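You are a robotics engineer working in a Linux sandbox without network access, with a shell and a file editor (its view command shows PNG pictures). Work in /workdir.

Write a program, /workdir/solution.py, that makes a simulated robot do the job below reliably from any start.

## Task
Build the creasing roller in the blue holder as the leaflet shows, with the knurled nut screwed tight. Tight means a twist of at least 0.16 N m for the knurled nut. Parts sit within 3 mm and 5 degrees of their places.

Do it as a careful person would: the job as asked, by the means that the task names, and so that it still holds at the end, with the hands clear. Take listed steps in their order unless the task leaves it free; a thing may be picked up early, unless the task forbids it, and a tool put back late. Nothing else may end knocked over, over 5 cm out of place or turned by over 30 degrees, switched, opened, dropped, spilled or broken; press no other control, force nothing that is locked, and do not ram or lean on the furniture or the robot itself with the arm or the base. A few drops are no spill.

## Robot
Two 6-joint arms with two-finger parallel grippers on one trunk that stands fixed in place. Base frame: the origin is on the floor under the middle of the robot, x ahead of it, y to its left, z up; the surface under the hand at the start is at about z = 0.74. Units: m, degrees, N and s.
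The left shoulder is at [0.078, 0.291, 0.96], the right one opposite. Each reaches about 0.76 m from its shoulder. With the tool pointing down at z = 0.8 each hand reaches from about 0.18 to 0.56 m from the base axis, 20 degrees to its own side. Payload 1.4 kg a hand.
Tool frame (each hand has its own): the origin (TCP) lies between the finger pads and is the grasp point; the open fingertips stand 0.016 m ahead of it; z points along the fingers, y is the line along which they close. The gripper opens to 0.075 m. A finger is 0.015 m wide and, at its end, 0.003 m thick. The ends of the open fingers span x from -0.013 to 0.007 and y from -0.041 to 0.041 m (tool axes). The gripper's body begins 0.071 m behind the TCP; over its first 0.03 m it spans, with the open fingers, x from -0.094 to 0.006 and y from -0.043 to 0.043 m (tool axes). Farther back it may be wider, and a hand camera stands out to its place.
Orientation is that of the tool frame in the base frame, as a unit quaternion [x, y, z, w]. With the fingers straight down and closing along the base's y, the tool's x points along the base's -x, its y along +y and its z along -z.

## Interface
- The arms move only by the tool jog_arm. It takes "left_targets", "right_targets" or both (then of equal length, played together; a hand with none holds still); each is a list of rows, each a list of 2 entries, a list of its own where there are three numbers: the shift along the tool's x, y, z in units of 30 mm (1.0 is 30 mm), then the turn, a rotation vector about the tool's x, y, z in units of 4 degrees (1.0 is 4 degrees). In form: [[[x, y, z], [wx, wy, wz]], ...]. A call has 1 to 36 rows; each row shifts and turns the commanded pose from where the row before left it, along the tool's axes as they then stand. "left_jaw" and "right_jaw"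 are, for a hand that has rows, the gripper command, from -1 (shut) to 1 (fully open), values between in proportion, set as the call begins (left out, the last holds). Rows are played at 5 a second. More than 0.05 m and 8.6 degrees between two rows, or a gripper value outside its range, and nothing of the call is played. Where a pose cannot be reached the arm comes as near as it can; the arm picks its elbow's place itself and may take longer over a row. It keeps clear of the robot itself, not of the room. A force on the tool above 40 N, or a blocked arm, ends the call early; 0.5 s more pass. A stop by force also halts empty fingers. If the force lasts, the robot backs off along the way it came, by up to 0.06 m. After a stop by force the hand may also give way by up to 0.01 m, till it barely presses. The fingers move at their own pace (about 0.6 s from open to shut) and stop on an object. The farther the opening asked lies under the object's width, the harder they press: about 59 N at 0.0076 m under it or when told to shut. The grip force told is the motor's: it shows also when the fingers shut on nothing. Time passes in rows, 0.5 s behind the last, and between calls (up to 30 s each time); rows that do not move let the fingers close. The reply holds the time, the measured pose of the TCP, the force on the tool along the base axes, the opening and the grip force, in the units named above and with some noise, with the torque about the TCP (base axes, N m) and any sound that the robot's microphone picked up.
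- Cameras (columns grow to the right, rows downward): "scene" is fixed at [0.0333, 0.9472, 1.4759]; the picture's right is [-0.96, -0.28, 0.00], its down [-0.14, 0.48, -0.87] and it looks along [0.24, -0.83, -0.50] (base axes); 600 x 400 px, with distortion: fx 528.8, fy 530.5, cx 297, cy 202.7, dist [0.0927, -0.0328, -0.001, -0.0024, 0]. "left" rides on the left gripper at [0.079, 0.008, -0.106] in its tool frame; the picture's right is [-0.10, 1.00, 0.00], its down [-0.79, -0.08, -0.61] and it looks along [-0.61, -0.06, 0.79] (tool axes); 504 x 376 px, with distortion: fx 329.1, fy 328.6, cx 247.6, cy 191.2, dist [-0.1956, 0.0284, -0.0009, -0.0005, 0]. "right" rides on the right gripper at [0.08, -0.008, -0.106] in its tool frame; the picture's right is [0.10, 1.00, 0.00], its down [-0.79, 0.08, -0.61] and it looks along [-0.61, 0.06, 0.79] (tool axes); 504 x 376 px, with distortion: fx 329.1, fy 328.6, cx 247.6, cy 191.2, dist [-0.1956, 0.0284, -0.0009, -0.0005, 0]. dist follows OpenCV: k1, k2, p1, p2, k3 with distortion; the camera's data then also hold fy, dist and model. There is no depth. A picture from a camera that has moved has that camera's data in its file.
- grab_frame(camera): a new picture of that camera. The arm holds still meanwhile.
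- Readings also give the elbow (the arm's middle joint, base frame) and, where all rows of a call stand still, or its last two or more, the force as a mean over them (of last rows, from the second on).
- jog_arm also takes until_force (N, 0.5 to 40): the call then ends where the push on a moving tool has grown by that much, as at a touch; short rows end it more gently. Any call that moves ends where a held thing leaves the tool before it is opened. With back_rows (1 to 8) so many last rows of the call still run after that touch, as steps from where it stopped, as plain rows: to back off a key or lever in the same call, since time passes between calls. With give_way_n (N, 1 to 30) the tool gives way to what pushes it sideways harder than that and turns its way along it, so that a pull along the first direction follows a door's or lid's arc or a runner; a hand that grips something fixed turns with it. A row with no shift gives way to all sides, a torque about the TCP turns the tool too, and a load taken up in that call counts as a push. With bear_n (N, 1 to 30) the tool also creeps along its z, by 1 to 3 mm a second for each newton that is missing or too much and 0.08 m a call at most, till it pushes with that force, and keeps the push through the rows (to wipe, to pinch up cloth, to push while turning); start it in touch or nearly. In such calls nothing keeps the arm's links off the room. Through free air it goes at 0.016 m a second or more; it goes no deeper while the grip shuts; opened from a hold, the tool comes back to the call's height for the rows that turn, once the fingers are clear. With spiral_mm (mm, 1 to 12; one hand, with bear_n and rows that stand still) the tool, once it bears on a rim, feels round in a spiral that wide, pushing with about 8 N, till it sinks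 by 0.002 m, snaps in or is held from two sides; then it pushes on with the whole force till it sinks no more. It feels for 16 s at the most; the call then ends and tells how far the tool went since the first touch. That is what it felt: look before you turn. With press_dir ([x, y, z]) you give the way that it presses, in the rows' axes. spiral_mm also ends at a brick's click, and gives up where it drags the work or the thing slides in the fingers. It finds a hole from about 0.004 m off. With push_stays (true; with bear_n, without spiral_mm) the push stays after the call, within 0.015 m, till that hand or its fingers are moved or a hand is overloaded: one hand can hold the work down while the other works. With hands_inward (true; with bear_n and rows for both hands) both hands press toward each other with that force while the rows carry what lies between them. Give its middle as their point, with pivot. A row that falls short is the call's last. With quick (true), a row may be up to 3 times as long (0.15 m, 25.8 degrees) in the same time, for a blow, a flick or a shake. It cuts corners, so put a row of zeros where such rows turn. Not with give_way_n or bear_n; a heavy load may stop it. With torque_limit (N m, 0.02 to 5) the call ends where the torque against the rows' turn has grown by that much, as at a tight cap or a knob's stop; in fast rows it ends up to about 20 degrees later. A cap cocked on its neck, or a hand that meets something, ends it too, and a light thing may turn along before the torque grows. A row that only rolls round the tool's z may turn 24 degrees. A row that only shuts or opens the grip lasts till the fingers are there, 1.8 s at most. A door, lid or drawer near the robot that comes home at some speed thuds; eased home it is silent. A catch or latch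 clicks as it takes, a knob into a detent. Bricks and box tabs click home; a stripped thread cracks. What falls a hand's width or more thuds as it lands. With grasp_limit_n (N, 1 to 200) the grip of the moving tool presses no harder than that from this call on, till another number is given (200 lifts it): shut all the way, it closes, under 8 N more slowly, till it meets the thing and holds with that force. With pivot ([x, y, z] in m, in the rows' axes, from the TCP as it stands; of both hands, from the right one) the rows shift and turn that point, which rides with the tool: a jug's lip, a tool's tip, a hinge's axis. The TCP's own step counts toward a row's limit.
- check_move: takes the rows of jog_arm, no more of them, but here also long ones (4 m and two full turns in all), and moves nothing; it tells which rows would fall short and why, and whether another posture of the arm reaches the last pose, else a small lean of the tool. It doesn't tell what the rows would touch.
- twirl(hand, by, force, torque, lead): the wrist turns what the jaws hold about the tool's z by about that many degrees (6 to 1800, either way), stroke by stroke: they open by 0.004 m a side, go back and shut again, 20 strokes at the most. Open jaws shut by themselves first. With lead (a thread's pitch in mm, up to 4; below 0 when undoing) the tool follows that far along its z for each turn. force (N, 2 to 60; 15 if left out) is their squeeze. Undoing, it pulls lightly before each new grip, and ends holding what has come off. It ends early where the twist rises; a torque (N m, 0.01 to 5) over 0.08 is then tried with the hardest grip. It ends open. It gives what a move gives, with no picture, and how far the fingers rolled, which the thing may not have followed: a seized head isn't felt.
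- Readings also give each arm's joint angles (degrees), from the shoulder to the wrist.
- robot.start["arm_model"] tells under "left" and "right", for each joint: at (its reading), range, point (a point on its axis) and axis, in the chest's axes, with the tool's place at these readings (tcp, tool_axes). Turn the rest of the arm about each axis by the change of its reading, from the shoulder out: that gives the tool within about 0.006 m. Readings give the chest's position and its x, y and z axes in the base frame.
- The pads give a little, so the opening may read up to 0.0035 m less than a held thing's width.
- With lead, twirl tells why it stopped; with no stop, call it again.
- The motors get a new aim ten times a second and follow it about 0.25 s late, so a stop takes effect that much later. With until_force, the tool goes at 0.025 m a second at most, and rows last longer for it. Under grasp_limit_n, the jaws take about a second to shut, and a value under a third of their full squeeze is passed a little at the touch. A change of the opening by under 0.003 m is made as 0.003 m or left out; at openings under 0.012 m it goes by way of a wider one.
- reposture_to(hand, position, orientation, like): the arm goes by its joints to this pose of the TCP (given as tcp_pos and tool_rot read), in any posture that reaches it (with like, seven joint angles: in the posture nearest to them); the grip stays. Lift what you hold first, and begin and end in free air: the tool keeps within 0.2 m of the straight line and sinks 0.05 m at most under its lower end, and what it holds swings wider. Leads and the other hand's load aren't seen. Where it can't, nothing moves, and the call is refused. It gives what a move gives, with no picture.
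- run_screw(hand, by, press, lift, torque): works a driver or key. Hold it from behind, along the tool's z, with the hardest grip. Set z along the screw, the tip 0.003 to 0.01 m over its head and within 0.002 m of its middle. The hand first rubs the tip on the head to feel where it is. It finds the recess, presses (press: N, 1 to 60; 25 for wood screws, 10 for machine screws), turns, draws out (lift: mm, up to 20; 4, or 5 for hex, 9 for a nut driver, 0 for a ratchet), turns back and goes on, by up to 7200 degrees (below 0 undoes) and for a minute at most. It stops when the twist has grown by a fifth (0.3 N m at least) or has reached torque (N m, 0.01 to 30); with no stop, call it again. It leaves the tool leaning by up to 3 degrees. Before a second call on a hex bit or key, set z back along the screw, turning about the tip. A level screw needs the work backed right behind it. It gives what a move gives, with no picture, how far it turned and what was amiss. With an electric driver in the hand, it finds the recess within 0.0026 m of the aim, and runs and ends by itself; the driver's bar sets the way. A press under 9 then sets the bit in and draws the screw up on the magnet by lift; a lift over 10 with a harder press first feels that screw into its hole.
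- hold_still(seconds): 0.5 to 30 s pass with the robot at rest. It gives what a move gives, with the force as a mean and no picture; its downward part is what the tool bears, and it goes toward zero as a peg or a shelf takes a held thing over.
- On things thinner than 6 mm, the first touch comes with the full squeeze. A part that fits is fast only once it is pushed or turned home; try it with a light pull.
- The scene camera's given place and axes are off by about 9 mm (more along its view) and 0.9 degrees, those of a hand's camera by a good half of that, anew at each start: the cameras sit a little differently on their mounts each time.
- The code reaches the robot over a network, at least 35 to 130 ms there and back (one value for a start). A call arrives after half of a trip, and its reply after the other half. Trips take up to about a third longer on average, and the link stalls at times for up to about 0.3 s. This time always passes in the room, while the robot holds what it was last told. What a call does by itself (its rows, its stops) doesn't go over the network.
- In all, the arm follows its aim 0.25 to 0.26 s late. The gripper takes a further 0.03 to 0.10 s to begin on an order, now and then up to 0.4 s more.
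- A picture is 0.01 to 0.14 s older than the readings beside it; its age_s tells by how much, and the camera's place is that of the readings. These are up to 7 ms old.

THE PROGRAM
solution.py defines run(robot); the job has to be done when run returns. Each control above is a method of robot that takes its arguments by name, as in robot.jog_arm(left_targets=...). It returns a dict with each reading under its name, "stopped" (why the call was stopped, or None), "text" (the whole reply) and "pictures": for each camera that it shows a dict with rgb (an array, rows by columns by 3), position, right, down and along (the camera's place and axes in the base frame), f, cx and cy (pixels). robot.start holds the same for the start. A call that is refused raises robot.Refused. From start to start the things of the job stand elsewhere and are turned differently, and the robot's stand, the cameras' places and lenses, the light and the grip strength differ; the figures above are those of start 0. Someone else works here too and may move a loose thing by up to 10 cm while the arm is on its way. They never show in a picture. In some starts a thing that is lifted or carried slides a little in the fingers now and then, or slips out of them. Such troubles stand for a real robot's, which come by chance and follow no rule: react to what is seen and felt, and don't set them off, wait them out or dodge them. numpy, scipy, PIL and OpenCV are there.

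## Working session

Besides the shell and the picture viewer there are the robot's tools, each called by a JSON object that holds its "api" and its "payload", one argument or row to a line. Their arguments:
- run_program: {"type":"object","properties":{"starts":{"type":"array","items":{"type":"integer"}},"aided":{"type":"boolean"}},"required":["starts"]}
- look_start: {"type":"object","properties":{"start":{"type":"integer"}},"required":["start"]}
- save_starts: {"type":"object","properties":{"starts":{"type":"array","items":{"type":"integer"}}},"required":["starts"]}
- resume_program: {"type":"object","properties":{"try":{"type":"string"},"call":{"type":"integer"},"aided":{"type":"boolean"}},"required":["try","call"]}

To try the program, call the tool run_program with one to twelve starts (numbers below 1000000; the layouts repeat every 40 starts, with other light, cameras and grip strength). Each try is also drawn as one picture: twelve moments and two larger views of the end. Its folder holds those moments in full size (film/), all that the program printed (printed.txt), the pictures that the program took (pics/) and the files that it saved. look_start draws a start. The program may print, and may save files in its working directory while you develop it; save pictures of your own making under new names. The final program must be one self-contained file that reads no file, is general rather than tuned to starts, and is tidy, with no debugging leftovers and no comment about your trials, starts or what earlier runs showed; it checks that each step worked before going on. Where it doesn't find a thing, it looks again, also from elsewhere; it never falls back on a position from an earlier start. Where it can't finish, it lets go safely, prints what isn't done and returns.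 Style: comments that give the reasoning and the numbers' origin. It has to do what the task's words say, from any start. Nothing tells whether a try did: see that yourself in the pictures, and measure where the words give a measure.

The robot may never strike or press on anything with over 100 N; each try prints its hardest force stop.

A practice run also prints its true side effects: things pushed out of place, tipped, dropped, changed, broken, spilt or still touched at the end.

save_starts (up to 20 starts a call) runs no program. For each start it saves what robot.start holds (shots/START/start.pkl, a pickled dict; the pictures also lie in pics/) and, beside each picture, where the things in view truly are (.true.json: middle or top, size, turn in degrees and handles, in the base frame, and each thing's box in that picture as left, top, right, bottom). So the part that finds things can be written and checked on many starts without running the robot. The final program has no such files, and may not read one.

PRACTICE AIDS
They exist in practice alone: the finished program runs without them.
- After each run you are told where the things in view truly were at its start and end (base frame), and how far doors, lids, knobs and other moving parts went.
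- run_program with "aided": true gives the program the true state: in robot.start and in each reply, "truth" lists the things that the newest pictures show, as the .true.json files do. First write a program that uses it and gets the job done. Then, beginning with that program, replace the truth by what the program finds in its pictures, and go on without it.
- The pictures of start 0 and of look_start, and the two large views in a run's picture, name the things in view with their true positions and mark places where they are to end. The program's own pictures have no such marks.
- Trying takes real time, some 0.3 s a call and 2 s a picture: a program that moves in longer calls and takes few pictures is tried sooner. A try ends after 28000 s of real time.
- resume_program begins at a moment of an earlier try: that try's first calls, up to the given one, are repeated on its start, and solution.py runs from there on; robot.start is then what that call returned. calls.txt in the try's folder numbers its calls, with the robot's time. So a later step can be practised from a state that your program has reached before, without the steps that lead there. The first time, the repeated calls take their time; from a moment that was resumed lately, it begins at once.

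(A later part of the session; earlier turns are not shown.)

```bash
cd /workdir; ls; wc -l src/*.py; cat src/a_base.py
```

```text
dev
pics
runs
shots
solution.py
src
src_v1
src_v2
src_v3
src_v4
start0
v
  245 src/a_base.py
  403 src/b_vision.py
  214 src/c_map.py
  280 src/d_motion.py
  316 src/e_job.py
  390 src/f_steps.py
   26 src/z_dev.py
 1874 total
"""Builds the creasing roller: spindle into the holder, six rings on, knurled nut tight."""
from collections import namedtuple
from contextlib import suppress
from copy import copy
from functools import partial
from itertools import accumulate, product

import cv2
import numpy as np
from scipy import ndimage

# ----------------------------------------------------------------------------------------
# The job. Sizes (m) and colours were measured on the parts; the order is the leaflet's.
# ----------------------------------------------------------------------------------------
TABLE = 0.74
Ring = namedtuple("Ring", "name tint radius face bore height")      # face: its flat top's radius
FEED_WHEEL = Ring("feed wheel", "black", 0.023, 0.02107, 0.0065, 0.018)
SHORT_SPACER = Ring("short spacer", "red", 0.013, 0.01295, 0.0064, 0.016)
CREASING_WHEEL = Ring("creasing wheel", "gold", 0.024, 0.0209, 0.00647, 0.014)
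LONG_SPACER = Ring("long spacer", "grey", 0.013, 0.01297, 0.0064, 0.032)
COLLAR = Ring("steel collar", "grey", 0.016, 0.0159, 0.00645, 0.012)
NUT = Ring("knurled nut", "grey", 0.0147, 0.01447, 0.00535, 0.015)
STACK = (FEED_WHEEL, SHORT_SPACER, CREASING_WHEEL, LONG_SPACER, CREASING_WHEEL, COLLAR)

Box = namedtuple("Box", "name tint half height")
HOLDER = Box("holder", "blue", 0.0298, 0.0337)
BLOCK = Box("spindle block", "wood", 0.0349, 0.0297)
SOCKET = 0.0076                 # half the width of the holder's square socket

# The spindle, measured up from the end of its square foot.
FOOT, FLANGE, SHOULDER, TIP = 0.022, 0.028, 0.132, 0.1524
FLANGE_RADIUS, SHAFT_RADIUS, THREAD_RADIUS, END_RADIUS = 0.01285, 0.006, 0.0049, 0.00395
SPINDLE = Ring("spindle", "grey", FLANGE_RADIUS, FLANGE_RADIUS, 0.0, FLANGE)    # foot and flange
PITCH = 0.0015
NUT_ENTRY = 0.0098              # so far the nut slides over the tip before its thread takes

WIDE = 0.075                    # the gripper's full opening
PAD = np.array([0, 0, 0.011])   # the middle of the fingers' ends, in the tool frame
UP = np.array([0.0, 0.0, 1.0])


class Trouble(Exception):
    """A step that could not be done."""


class Askew(Trouble):
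    """What the fingers hold has to be put down and taken anew."""


class Slipped(Trouble):
    """What the fingers held has left them."""

    def __init__(self, hand, kind):
        super().__init__("the %s slipped out of the fingers" % kind.name)
        self.hand = hand


# ----------------------------------------------------------------------------------------
# Poses are 4 x 4 matrices.
# ----------------------------------------------------------------------------------------
def turn(vector):
    return cv2.Rodrigues(np.asarray(vector, float))[0]


def turn_vector(rotation):
    return cv2.Rodrigues(np.ascontiguousarray(rotation))[0].ravel()


def pose(place=(0, 0, 0), rotation=np.eye(3)):
    result = np.eye(4)
    result[:3, :3], result[:3, 3] = rotation, place
    return result


def squared(axes):
    """The rotation nearest to three rounded axes."""
    u, _, v = np.linalg.svd(np.transpose(axes))
    return u @ v


def inverse(p):
    return pose(-p[:3, :3].T @ p[:3, 3], p[:3, :3].T)


def apply(p, points):
    return np.asarray(points) @ p[:3, :3].T + p[:3, 3]


def nudge(six):
    """The pose of a shift and a rotation vector."""
    return pose(six[:3], turn(six[3:]))


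def gap(a, b):
    """Shift and rotation vector, in base axes, that lead from pose a to pose b."""
    return np.concatenate([b[:3, 3] - a[:3, 3], turn_vector(b[:3, :3] @ a[:3, :3].T)])


def moved(p, six):
    return pose(p[:3, 3] + six[:3], turn(six[3:]) @ p[:3, :3])


def raised(p, height):
    return pose(height * UP) @ p


def spun(degrees, place=(0, 0, 0)):
    """An upright frame, turned about the vertical."""
    return pose(place, turn(np.radians(degrees) * UP))


def leaning(tilt):
    """Tool axes with the fingers pointing down and, by tilt degrees, along +x."""
    return turn([0, -np.radians(tilt), 0]) @ np.diag([-1.0, 1.0, -1.0])


def circle(radius, z=0.0, count=24):
    angle = np.arange(count) * 2 * np.pi / count
    return np.stack([radius * np.cos(angle), radius * np.sin(angle), np.full(count, z)], 1)


def grid(reach, step):
    """Level shifts on a square grid."""
    steps = np.arange(-reach, reach + step / 2, step)
    return np.stack(np.meshgrid(steps, steps, [0]), -1).reshape(-1, 3)


def unit(vectors):
    return vectors / np.linalg.norm(vectors, axis=-1, keepdims=True)


def finger_corners(opening, side):
    """Hull of one finger in the tool frame: thin at its end, flaring toward the rail."""
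    corners = np.array([(0.006, 0, 0.016), (0.006, 0.003, 0.016), (-0.006, 0, 0.016),
                        (-0.006, 0.003, 0.016), (0.006, -0.002, -0.065), (0.006, 0.026, -0.060),
                        (-0.085, -0.002, -0.060), (-0.085, 0.026, -0.060)])
    return (corners + (0, opening / 2, 0)) * (1, side, 1)


# ----------------------------------------------------------------------------------------
# An arm's kinematics, with the errors that lie between its readings and the truth.
# ----------------------------------------------------------------------------------------
class Kinematics:
    """Six joints and the tool as a chain of frames, each with its z along the joint's axis.

    The errors of an arm are 69 numbers: a small shift and turn of each of the 7 frames, the
    camera's seat on the hand, each joint's zero error, its flex under load and its play, and
    a drift of the tool in the base frame, which the joints share out among themselves.
    """
    SEAT, ZERO, FLEX, PLAY, DRIFT = (slice(a, min(a + 6, 69)) for a in range(42, 69, 6))
    COUNT = 69
    # What each usually is and how far it may be from that (m, rad, rad per N m), as
    # measured on these arms. The wrist's zero errors reach some degrees.
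    USUAL = np.concatenate([np.zeros(54), np.radians([0, 0.05, 0.04, 0.42, 1.25, 0]),
                            np.radians([-0.1, -0.02, -0.01, 0, -0.035, -0.02]), np.zeros(3)])
    SPREAD = np.concatenate([
        np.tile([0.0008] * 3 + [0.004] * 3, 7), [0.004, 0.004, 0.007] + [0.007] * 3,
        np.radians([0.5, 0.4, 0.4, 3.2, 2.0, 3.4]), np.radians([0.02, 0.05, 0.05, 0.15, 0.3, 0.02]),
        np.radians([0.05] + [0.03] * 5), [0.002, 0.004, 0.003]])
    DROOP = np.radians([0, -0.85, 0])       # the usual turn of the shoulder, in base axes
    # Most of the drift makes up for the zero error of the wrist's pitch, 0.24 m above the
    # tool, so that the tool is off by degrees but only by millimetres (m per rad).
    DRIFT_BY_PITCH = np.array([0.24, 0, -0.05])
    STRAIGHT = np.radians(14)               # the elbow's angle at full stretch
    # Rough masses (kg) between one frame and the next; only their pattern matters.
    MASSES = np.array([0.0, 1.2, 0.9, 0.4, 0.4, 0.7])

    def __init__(self, start, name):
        model, chest = start["arm_model"][name], np.array(start["chest position"])
        self.joints = [i for i, (low, high) in enumerate(model["range"]) if high > low]
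        self.zero = np.radians(model["at"])[self.joints]
        self.low, self.high = np.radians(model["range"])[self.joints].T
        frames = [np.eye(4)]
        for i in self.joints:
            z = unit(np.array(model["axis"][i]))
            x = unit(np.cross(z, np.eye(3)[np.argmin(abs(z))]))
            frames.append(pose(chest + model["point"][i], np.stack([x, np.cross(z, x), z], 1)))
        frames.append(pose(chest + model["tcp"], squared(model["tool_axes"])))
        self.links = [inverse(a) @ b for a, b in zip(frames, frames[1:])]
        self.shoulder = frames[1][:3, 3]
        self.seat = inverse(frames[-1]) @ Camera.place(start["pictures"][name])
        self.usual = self.USUAL.copy()
        self.usual[3:6] = self.DROOP @ frames[1][:3, :3]

    def chain(self, angles, links=None):
        """The frame in which each joint turns, and last the tool's."""
        links = self.links if links is None else links
        cos, sin = np.cos(angles - self.zero), np.sin(angles - self.zero)
        turns = np.tile(np.eye(4), (6, 1, 1))
        turns[:, 0, 0], turns[:, 0, 1], turns[:, 1, 0], turns[:, 1, 1] = cos, -sin, sin, cos
        return np.array(list(accumulate([links[0], *(turns @ links[1:])], np.matmul)))

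    @staticmethod
    def slope(frames):
        """How each joint shifts and turns the tool, a row for each."""
        axes = frames[:6, :3, 2]
        return np.hstack([np.cross(axes, frames[6, :3, 3] - frames[:6, :3, 3]), axes])

    def solve(self, target, angles, tool=None):
        """Joint angles for a pose, found from a guess, and whether they reach it.

        tool(angles) gives the pose that is meant, if that isn't the tool's as it is read.
        """
        last, scale = np.inf, (1, 1, 1, 0.2, 0.2, 0.2)
        for _ in range(25):
            frames = self.chain(angles)
            miss = gap(tool(angles) if tool else frames[6], target) * scale
            if miss @ miss < 1e-10 or abs(last - miss @ miss) < 1e-3 * miss @ miss:
                break
            last, slope = miss @ miss, self.slope(frames) * scale
            step = np.linalg.solve(slope @ slope.T + 1e-5 * np.eye(6), slope @ miss)
            angles = np.clip(angles + step * min(1, 0.5 / abs(step).max()), self.low, self.high)
        return angles, miss @ miss < 1e-8

    def levers(self, angles, play):
        """How far each error turns the joints away from their readings (6 x 69)."""
        frames = self.chain(angles)
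        places = frames[:, :3, 3]
        middles = (places[:-1] + places[1:]) / 2
        middles[5] = places[5] + 0.04 * frames[6, :3, 2]
        borne = np.triu(np.tile(self.MASSES, (6, 1)))
        moments = borne @ middles - borne.sum(1, keepdims=True) * places[:6]
        loads = (frames[:6, :3, 2] * np.cross(moments, -9.81 * UP)).sum(1)
        # Near full stretch, the drift takes a large share from the elbow.
        slope = self.slope(frames)
        shares = (slope @ np.linalg.inv(slope.T @ slope + 0.01 ** 2 * np.eye(6)))[:, :3]
        zeros = np.eye(6) + np.outer(shares @ self.DRIFT_BY_PITCH, np.eye(6)[3])
        return np.hstack([np.zeros((6, 48)), zeros, np.diag(loads), np.diag(play), shares])

    def flawed(self, errors):
        """The links as they truly are."""
        return [link @ nudge(error) for link, error in zip(self.links, errors[:42].reshape(7, 6))]

    def camera(self, errors, view):
        """The camera's true pose, and how each error shifts and turns it (6 x 69)."""
        frames = self.chain(view.angles + view.levers @ errors + view.slack, self.flawed(errors))
        eye = frames[6] @ self.seat @ nudge(errors[self.SEAT])
        frames = np.concatenate([frames, [eye]])
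        axes = frames[:, :3, :3].transpose(0, 2, 1)
        slope = np.zeros((8, 6, 6))
        slope[:, :3, :3] = slope[:, 3:, 3:] = axes
        slope[:, 3:, :3] = np.cross(axes, (eye[:3, 3] - frames[:, :3, 3])[:, None])
        by_errors = slope[:6, 5].T @ view.levers
        by_errors[:, :48] = slope.reshape(48, 6).T
        return eye, by_errors
```

```bash
cd /workdir; cat src/b_vision.py
```

```text
# ----------------------------------------------------------------------------------------
# Pictures.
# ----------------------------------------------------------------------------------------
class Camera:
    """A lens (OpenCV's model) and the pose from which it looks."""

    def __init__(self, picture):
        self.focal = np.array([picture["f"], picture["fy"]])
        self.centre = np.array([picture["cx"], picture["cy"]])
        self.dist = np.array(picture["dist"], float)
        self.pose = self.place(picture)

    @staticmethod
    def place(picture):
        return pose(picture["position"], squared([picture[k] for k in ("right", "down", "along")]))

    def distort(self, flat):
        k1, k2, p1, p2, k3 = self.dist
        x, y = flat[..., 0], flat[..., 1]
        r2 = x * x + y * y
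        k = 1 + r2 * (k1 + r2 * (k2 + r2 * k3))
        return np.stack([x * k + 2 * p1 * x * y + p2 * (r2 + 2 * x * x),
                         y * k + 2 * p2 * x * y + p1 * (r2 + 2 * y * y)], -1)

    def project(self, points):
        """Pixels of points. What is far outside the view stays outside the picture."""
        local = (points - self.pose[:3, 3]) @ self.pose[:3, :3]
        flat = local[..., :2] / np.maximum(local[..., 2:], 1e-3)
        flat /= np.maximum(np.linalg.norm(flat, axis=-1, keepdims=True) / 1.5, 1)
        return self.distort(flat) * self.focal + self.centre

    def slope(self, points):
        """Pixels per metre for a shift of each point along the base's axes (n x 2 x 3)."""
        pixels = self.project(points[:, None] + 1e-6 * np.eye(4, 3))
        return (pixels[:, :3] - pixels[:, 3:]).transpose(0, 2, 1) / 1e-6

    def ray(self, pixels):
        seen = (np.asarray(pixels, float) - self.centre) / self.focal
        flat = seen.copy()
        for _ in range(15):
            flat += seen - self.distort(flat)
        return np.concatenate([flat, np.ones_like(flat[..., :1])], -1) @ self.pose[:3, :3].T

    def at_height(self, pixels, z):
        ray = self.ray(pixels)
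        return self.pose[:3, 3] + ray * (z - self.pose[2, 3]) / ray[..., 2:]


def sample(image, pixels):
    """The image's values at pixels, by linear interpolation."""
    at = [pixels[..., 1], pixels[..., 0]]
    if image.ndim == 2:
        return ndimage.map_coordinates(image, at, order=1, mode="nearest")
    return np.stack([sample(image[..., c], pixels) for c in range(image.shape[2])], -1)


# Each tint is a test on (green, blue, light) as Photo.tones has them: the mat is (0.22, 0, 0).
MAT_GREEN = 0.22
TINTS = {
    "mat": lambda g, b, l: (g > 0.13) & (g < 0.32) & (abs(b) < 0.35),
    "gold": lambda g, b, l: (g > 0.2) & (b < -0.7),
    "red": lambda g, b, l: (g < -0.18) & (b < -0.5),
    "black": lambda g, b, l: (abs(g - 0.01) < 0.08) & (abs(b + 0.05) < 0.22) & (l < -0.3),
    "grey": lambda g, b, l: (abs(g - 0.01) < 0.08) & (abs(b + 0.08) < 0.22),
    "blue": lambda g, b, l: (abs(g) < 0.11) & (b > 0.14),
    "wood": lambda g, b, l: (abs(g - 0.03) < 0.11) & (b < -0.33),
}


def has_tint(tones, tint):
    return TINTS[tint](tones[..., 0], tones[..., 1], tones[..., 2])


class Photo:
    """One picture of a hand camera, with the searches that are run on it."""

    def __init__(self, picture):
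        self.camera = Camera(picture)
        rgb = picture["rgb"].astype(np.float32)
        # Edges are read in linear light, where blur doesn't push them toward the dark side.
        self.linear = cv2.GaussianBlur((rgb / 255) ** 2.2, (0, 0), 0.6)
        # Ratios of colours do not change with shade; taken against the mat's own, they
        # do not change with the light or the camera's cast either.
        red, green, blue = np.log(cv2.GaussianBlur(rgb, (0, 0), 0.6) + 6).transpose(2, 0, 1)
        self.tones = np.dstack([green - (red + blue) / 2, blue - red,
                                np.max([red, green, blue], 0)])
        # Whatever the cast, most of what is greenish is mat.
        mat = (abs(self.tones[..., 0] - MAT_GREEN) < 0.1) & (abs(self.tones[..., 1]) < 0.8)
        if mat.any():
            self.tones -= np.median(self.tones[mat], 0) - (MAT_GREEN, 0, 0)
        self.free = np.ones(mat.shape, np.uint8)
        self.free[:3] = self.free[-3:] = self.free[:, :3] = self.free[:, -3:] = 0

    def without(self, points, margin=7):
        """The same picture, with the hull of these points left out of all searches."""
        rest, hull = copy(self), cv2.convexHull(self.camera.project(points).round().astype(np.int32))
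        rest.free = cv2.polylines(cv2.fillPoly(self.free.copy(), [hull], 0), [hull], True, 0, margin)
        return rest

    def shows(self, points):
        return sample(self.free, self.camera.project(points)) > 0

    def tones_at(self, points):
        return sample(self.tones, self.camera.project(points))

    def plan(self, z, low, high, cell=0.001):
        """The picture laid onto the level z: points, their tones, and which are in view."""
        xs, ys = (np.arange(a, b, cell) for a, b in zip(low, high))
        points = np.stack(np.broadcast_arrays(xs[:, None], ys[None], z), -1)
        u, v = self.camera.project(points).astype(np.float32).transpose(2, 0, 1)
        return (points, cv2.remap(self.tones, u, v, cv2.INTER_LINEAR),
                cv2.remap(self.free, u, v, cv2.INTER_NEAREST) > 0)

    def edges(self, pixels, normals, reach, rising=False):
        """Offset (px) and strength of the edge nearest to each pixel, along its normal.

        Where rising is true, only an edge from dark to bright counts.
        """
        steps = np.arange(-reach - 1, reach + 1.01, 0.5)
        profile = sample(self.linear, pixels[:, None] + steps[:, None] * normals[:, None])
        profile *= 116 / (profile.mean((1, 2), keepdims=True) + 1e-3) ** 0.55   # in grey levels
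        change, steps = profile[:, 2:] - profile[:, :-2], steps[1:-1]
        strength = np.where(np.reshape(rising, (-1, 1)), np.maximum(change.sum(2) / np.sqrt(3), 0),
                            np.linalg.norm(change, axis=2))
        best = np.argmax((strength * np.exp(-0.5 * (steps / (reach + 0.5)) ** 2))[:, 1:-1], 1) + 1
        rows = np.arange(len(best))
        for _ in range(2):
            uphill = np.sign(strength[rows, best + 1] - strength[rows, best - 1]).astype(int)
            uphill *= strength[rows, best + uphill] > strength[rows, best]
            best = np.clip(best + uphill, 1, len(steps) - 2)
        a, b, c = (strength[rows, best + k] for k in (-1, 0, 1))
        return steps[best] + 0.25 * np.clip((a - c) / np.minimum(a - 2 * b + c, -1e-6), -1, 1), b

    def fit(self, outline, usual, spread, reaches, rising=False, guess=None):
        """Fits an outline to the picture's edges, within ever fewer pixels of reach.

        outline(values) gives points and the directions in which the edge runs at them,
        counterclockwise round the shape. Returns the values, the share of points that lie
        on an edge, and for each point the edge's pixel, its normal and whether it counts.
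        """
        values = np.array(usual if guess is None else guess, float)
        prior = np.diag(1 / np.square(spread))
        for reach in reaches:
            points, along = outline(values)
            pixels = self.camera.project(points)
            normals = unit((self.camera.project(points + 1e-5 * along) - pixels)[:, ::-1] * (-1, 1))
            offsets, strength = self.edges(pixels, normals, reach, rising)
            usable = (sample(self.free, pixels) > 0) & (strength > 1.5)
            slope = np.stack([((self.camera.project(outline(values + step)[0]) - pixels) * normals)
                              .sum(1) / 1e-6 for step in 1e-6 * np.eye(len(values))], 1)
            trust = usable * np.minimum(strength / (np.median(strength) + 1e-6), 1) / 0.3 ** 2
            weights = trust
            for _ in range(6):
                change = np.linalg.solve(slope.T * weights @ slope + prior,
                                         slope.T * weights @ offsets + prior @ (usual - values))
                misfit = offsets - slope @ change
                weights = trust / (1 + (misfit / (0.25 * reach)) ** 2)
            values = values + change
        good = usable & (abs(misfit) < 0.7)
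        return Fit(values, good.mean(), pixels + offsets[:, None] * normals, normals, good)

    def fit_bore(self, place, radius):
        """A dark round hole in a level face; the values are its shift (x, y) and its radius."""
        spokes = circle(1.0, count=40)
        return self.fit(lambda v: (place + (v[0], v[1], 0) + v[2] * spokes, np.cross(UP, spokes)),
                        (0, 0, radius), (0.005, 0.005, 0.003), (3, 2, 1.5), rising=True)


Fit = namedtuple("Fit", "values support pixels normals good")
# What one picture says of one thing: its kind, the pixel of its top's middle, its yaw, and
# measurements that each put a point of it on a line through a pixel, within sigma pixels.
Sighting = namedtuple("Sighting", "kind middle yaw points pixels normals sigma")
WORKPLACE = ((0.14, -0.50), (0.76, 0.50))
BORE_LEVEL = TABLE + 0.017      # about the top of most rings


def grey_kind(photo, pixel, bore):
    """Tells the long spacer, the collar and the nut apart by the size of rim and bore."""
    eye, middle = photo.camera.pose[:3, 3], photo.camera.at_height(pixel, BORE_LEVEL)
    # The rim is read where no wall of the ring shows beyond it: on its far half.
    spokes = circle(1.0, count=32)
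    spokes = spokes[spokes @ (middle - eye) > 0]
    radii = np.arange(0.010, 0.020, 0.0001)
    profile = sample(photo.linear, photo.camera.project(middle + radii[:, None, None] * spokes))
    change = np.median(np.linalg.norm(np.gradient(profile, axis=0), axis=2), 1)
    rim = radii[np.argmax(ndimage.gaussian_filter1d(change, 3))]
    # Glare widens the rim and narrows the bore alike, so their sum is good to 2 %. It shifts
    # the edges by under 0.1 px, but by up to 0.8 px where the face is burnt out.
    face = sample(photo.linear, photo.camera.project(middle + circle(0.0095)))
    usual, spread = (0.3, 0.3) if np.median(face.min(1)) > 0.88 else (0.0, 0.1)
    pixel_size = abs(np.linalg.det(photo.camera.slope(middle[None])[0, :, :2])) ** -0.5
    misfits = []
    for kind in (LONG_SPACER, COLLAR, NUT):
        scale = (eye[2] - TABLE - kind.height) / (eye[2] - BORE_LEVEL)
        size = (rim + bore) * scale / (kind.radius + kind.bore)
        glare = ((rim - bore) * scale / size - kind.radius + kind.bore) / 2 / pixel_size
        misfits.append((np.hypot(np.log(size) / 0.022, (glare - usual) / spread), kind))
    (best, kind), (second, _) = sorted(misfits)[:2]
    return kind if best < min(4.0, second - 2.0) else None


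def find_rings(photo):
    """Rings that lie flat: a dark bore in a face of one tint."""
    points, tones, seen = photo.plan(BORE_LEVEL, *WORKPLACE)
    light = cv2.GaussianBlur(tones[..., 2], (0, 0), 1.2)
    around = np.zeros((21, 21), np.uint8)
    spokes = circle(9.5, count=12)[:, :2].round().astype(int)   # mm: on every ring's face
    around[tuple((spokes + 10).T)] = 1
    score = ((cv2.erode(light, around) - cv2.GaussianBlur(light, (0, 0), 1.6))
             * cv2.erode(seen.astype(np.uint8), around, borderValue=0))
    found, eye = [], photo.camera.pose[2, 3]
    largest = LONG_SPACER.bore * (eye - BORE_LEVEL) / (eye - TABLE - LONG_SPACER.height)
    for cell in np.argwhere((score > 0.15) & (score == cv2.dilate(score, np.ones((15, 15))))):
        face = tones[tuple((cell + spokes).T)]
        tint = next((t for t in ("gold", "red", "black", "grey")
                     if has_tint(np.median(face, 0), t)), None)
        if tint is None or face[:, 0].std() > 0.07:
            continue
        guess = points[tuple(cell)]
        # The spindle's flange looks like a ring too, but it has no mat round it.
        if has_tint(photo.tones_at(guess + circle(0.029)), "mat").mean() < 0.25:
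            continue
        # From close by, the tall spacer's bore looks much larger than the others.
        bore = max((photo.fit_bore(guess, radius) for radius in (0.0058, largest)),
                   key=lambda fit: fit.support)
        if bore.support < 0.8 or not 0.0035 < bore.values[2] < 1.15 * largest:
            continue
        pixel = photo.camera.project(guess + (*bore.values[:2], 0))
        kind = ({"gold": CREASING_WHEEL, "red": SHORT_SPACER, "black": FEED_WHEEL}.get(tint)
                or grey_kind(photo, pixel, bore.values[2]))
        if kind:
            found.append(Sighting(kind, pixel, 0.0, np.array([(TABLE + kind.height) * UP] * 2),
                                  np.array([pixel] * 2), np.eye(2), np.full(2, 0.13)))
    return found


def top_circles(kind, glare):
    """The rim and the bore of a ring's top, or the rim of the spindle's flange."""
    radii = [kind.face + glare] + [kind.bore - glare] * (kind is not SPINDLE)
    return np.vstack([circle(radius, kind.height, 40) for radius in radii])


def slid(values, pivot):
    """The pose of a shift, and of a swing about the line along y through a pivot."""
    return pose(pivot + values[:3], turn((0, values[3], 0))) @ pose(-pivot)


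def fit_top(photo, kind, frame, spread, guess, pivot=np.zeros(3)):
    """Fits those circles. The values are as for slid, and last what glare adds to the face."""
    def outline(values):
        now, points = frame @ slid(values, pivot), top_circles(kind, values[4])
        return apply(now, points), unit(np.cross(points, UP)) @ now[:3, :3].T

    # On its near side, the flange is brighter than its own wall, whose foot is an edge too.
    toward = unit(apply(inverse(frame), photo.camera.pose[:3, 3]) * (1, 1, 0))
    rising = kind is SPINDLE and circle(1.0, count=40) @ toward > 0.4
    return photo.fit(outline, np.zeros(5), (*spread, 0.00005), (3, 3, 2, 1.5), rising, guess)


def find_top(photo, kind, frame, height=1e-5):
    """The same for an upright thing up to 12 mm beside a frame, and about height off its level.

    The fit's support is over 0.65 where the thing is, and under 0.6 on bare mat or another part.
    """
    shifts = grid(0.012, 0.0005)
    inner, outer = (apply(frame, shifts[:, None] + top_circles(kind, step)[::2])
                    for step in (-0.0007, 0.0007))
    contrast = np.tanh(np.linalg.norm(photo.tones_at(inner) - photo.tones_at(outer), axis=2) / 0.15)
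    best = np.argmax(contrast.mean(1) - 0.1 * np.linalg.norm(shifts, axis=1) / 0.012)
    return fit_top(photo, kind, frame, (0.01, 0.01, height, 1e-4), (*shifts[best], 0, 0))


def square(half, z, count):
    """Points along a square's sides, clear of its corners, and the sides' directions."""
    side = np.stack([np.full(count, half), np.linspace(-0.75, 0.75, count) * half,
                     np.full(count, z)], 1)
    quarters = [turn(k * np.pi / 2 * UP) for k in range(4)]
    return (np.vstack([side @ q.T for q in quarters]),
            np.repeat([q[:, 1] for q in quarters], count, 0))


def placed(place):
    return pose((place[0], place[1], 0), turn(place[2] * UP))


def box_outline(kind):
    z = TABLE + kind.height
    parts = [square(kind.half, z, 12)] + [square(SOCKET, z, 6)] * (kind is HOLDER)
    return [np.vstack(both) for both in zip(*parts)]


def trace_box(photo, kind, place, known):
    """Fits the square top of the holder or the block, from a place that is nearly right."""
    model, along = box_outline(kind)

    # The fourth value lets the outline grow: the camera's height may be off.
    def outline(v):
        return apply(placed(v), model * (1 + v[3], 1 + v[3], 1)), along @ turn(v[2] * UP).T

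    fit = photo.fit(outline, (*place, 0), (0.005, 0.005, 0.1, 0.003 if known else 0.03),
                    (5, 2.5, 1.5))
    good, shown = fit.good, photo.shows(outline(fit.values)[0])
    sides = good[:48].reshape(4, 12).sum(1) >= 5
    if not (sides[::2].any() and sides[1::2].any()) or good.sum() < 0.7 * shown.sum():
        return None
    frame, z = placed(fit.values), TABLE + kind.height
    face = apply(frame, square(kind.half - 0.005, z, 6)[0])
    face = photo.tones_at(face[photo.shows(face)])
    if len(face) < 6 or has_tint(face, kind.tint).mean() < 0.7:
        return None
    if not known:
        # Without a place to go by, it must show nearly whole, with its socket or the spindle.
        middle = photo.tones_at(apply(frame, circle(0.004, z)))
        odd = np.linalg.norm(middle - np.median(face, 0), axis=1).mean()
        if shown.mean() < 0.75 or sides.sum() < 3 or odd < 0.25 or abs(fit.values[3]) > 0.08:
            return None
    return Sighting(kind, photo.camera.project(apply(frame, z * UP)), fit.values[2], model[good],
                    fit.pixels[good], fit.normals[good], np.full(good.sum(), 0.45))


def find_box(photo, kind):
    """Searches patches of the right tint for a square with edges all round and an odd middle."""
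    z, size = TABLE + kind.height, round(1000 * kind.half)
    points, tones, seen = photo.plan(z, *WORKPLACE, cell=0.002)
    tinted = (has_tint(tones, kind.tint) & seen).astype(np.float32)
    # The top fills its own square, and little of its tint lies well outside that.
    fill = cv2.blur(tinted, (size, size)) - 1.5 * cv2.blur(tinted, (3 * size, 3 * size))
    peaks = np.argwhere((fill > 0.3) & (fill == cv2.dilate(fill, np.ones((size, size)))))
    for peak in sorted(map(tuple, peaks), key=lambda cell: -fill[cell])[:4]:
        spots, tones, seen = photo.plan(z, points[peak][:2] - 0.09, points[peak][:2] + 0.09)
        tinted = has_tint(tones, kind.tint) & seen
        if not tinted.any():
            continue
        rims = np.sqrt(sum(np.square(g).sum(2) for g in np.gradient(tones, axis=(0, 1))))
        rims = cv2.GaussianBlur(np.minimum(rims / 0.06, 1) * seen, (0, 0), 1.2)
        odd = np.minimum(np.linalg.norm(tones - np.median(tones[tinted], 0), axis=2) / 0.4, 1)
        middles = np.mgrid[56:126:2, 56:126:2].reshape(2, -1).T
        best = (0, None)
        for yaw in np.radians(np.arange(-45, 45, 4)):
            score = 0
            for image, comb, weight in ((rims, box_outline(kind)[0], 1.0),
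                                        (tinted, square(kind.half - 0.004, 0, 6)[0], 1.0),
                                        (odd * seen, circle(0.004, count=8), 0.5)):
                cells = middles[:, None] + (1000 * comb @ turn(yaw * UP).T)[:, :2].round().astype(int)
                score = score + weight * image[cells[..., 0], cells[..., 1]].mean(1)
            best = max(best, (score.max(), (*spots[tuple(middles[np.argmax(score)])][:2], yaw)))
        sighting = trace_box(photo, kind, best[1], known=False)
        if sighting:
            return sighting
    return None


def find_fingertip(photo, expected):
    """The pixel of a fingertip's near corner, where it stands out against the mat."""
    u, v = expected.round().astype(int)
    tones = cv2.GaussianBlur(photo.tones[v - 32:v + 50, u - 32:u + 32], (0, 0), 0.8)
    labels = ndimage.label((tones[..., 0] < 0.12) & (tones[..., 2] < -0.15))[0]
    rising = labels[-1][labels[-1] > 0]
    if not rising.size:
        return None
    rows, columns = np.nonzero(labels == np.bincount(rising).argmax())
    top = rows.min()
    tip = np.array([columns[rows <= top + 2].mean() + u - 32, top + v - 32])
    beside = sample(photo.tones, tip + [(0, -6), (-9, 0), (9, 0), (-12, 5), (12, 5)])
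    if top < 3 or (rows == top + 5).sum() > 13 or not has_tint(beside, "mat").all():
        return None
    for _ in range(2):
        tip[1] -= photo.edges(tip + [(-1, 0), (0, 0), (1, 0)],
                              np.tile([0.0, -1], (3, 1)), 3, True)[0].mean()
        out = np.repeat([(-1.0, 0), (1.0, 0)], 2, 0)
        flanks = photo.edges(tip + [(-4, 3), (-4, 4), (4, 3), (4, 4)], out, 3, True)[0]
        tip[0] += flanks @ out[:, 0] / 4
    return tip


def find_tip(photo, place, swing):
    """The spindle's tip near a place: the far half of its end, and the thread's two flanks."""
    away = np.append(unit(place[:2] - photo.camera.pose[:2, 3]), 0)
    across = np.cross(UP, away)
    angles = np.radians([-90] * 10 + list(range(-57, 60, 6)) + [90] * 10)[:, None]
    out = np.cos(angles) * away + np.sin(angles) * across
    flank = np.linspace(0.016, 0.003, 10)
    depth = np.r_[flank, [0] * 20, flank[::-1]][:, None]
    model = place + np.where(depth, THREAD_RADIUS, END_RADIUS) * out - depth * UP
    along = np.vstack([[UP] * 10, np.cross(UP, out[10:30]), [-UP] * 10])
    shifts = grid(0.004, 0.0004)
    inner, outer = (photo.tones_at(model + shifts[:, None] + side * out)
                    for side in (-0.0007, 0.0007))
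    # Steel has no green in it, which tells the tip from the mat whatever its shade.
    score = (np.tanh(np.linalg.norm((inner - outer) * (3, 1, 1), axis=2) / 0.3)
             - np.tanh(abs(inner[..., 0]) / 0.15))
    shift = shifts[np.argmax(score.mean(1))]
    fit = photo.fit(lambda v: (model + (*v, 0), along), shift[:2], (0.002, 0.002), (2.5, 1.5))
    if fit.good[10:30].sum() < 13 or fit.support < 0.6:
        return None
    # The picture is good to 0.4 mm, but says nothing along its line of sight. The place is good
    # to 0.3 mm, but only to 1.3 mm in the direction in which the arm swings.
    ray = unit(place + (*fit.values, 0) - photo.camera.pose[:3, 3])
    seen = (np.eye(3) - np.outer(ray, ray)) / 0.4 ** 2
    known = np.linalg.inv(0.3 ** 2 * np.eye(3) + 1.3 ** 2 * np.outer(swing, swing))
    return place + np.linalg.solve(seen + known, seen @ (*fit.values, 0))
```

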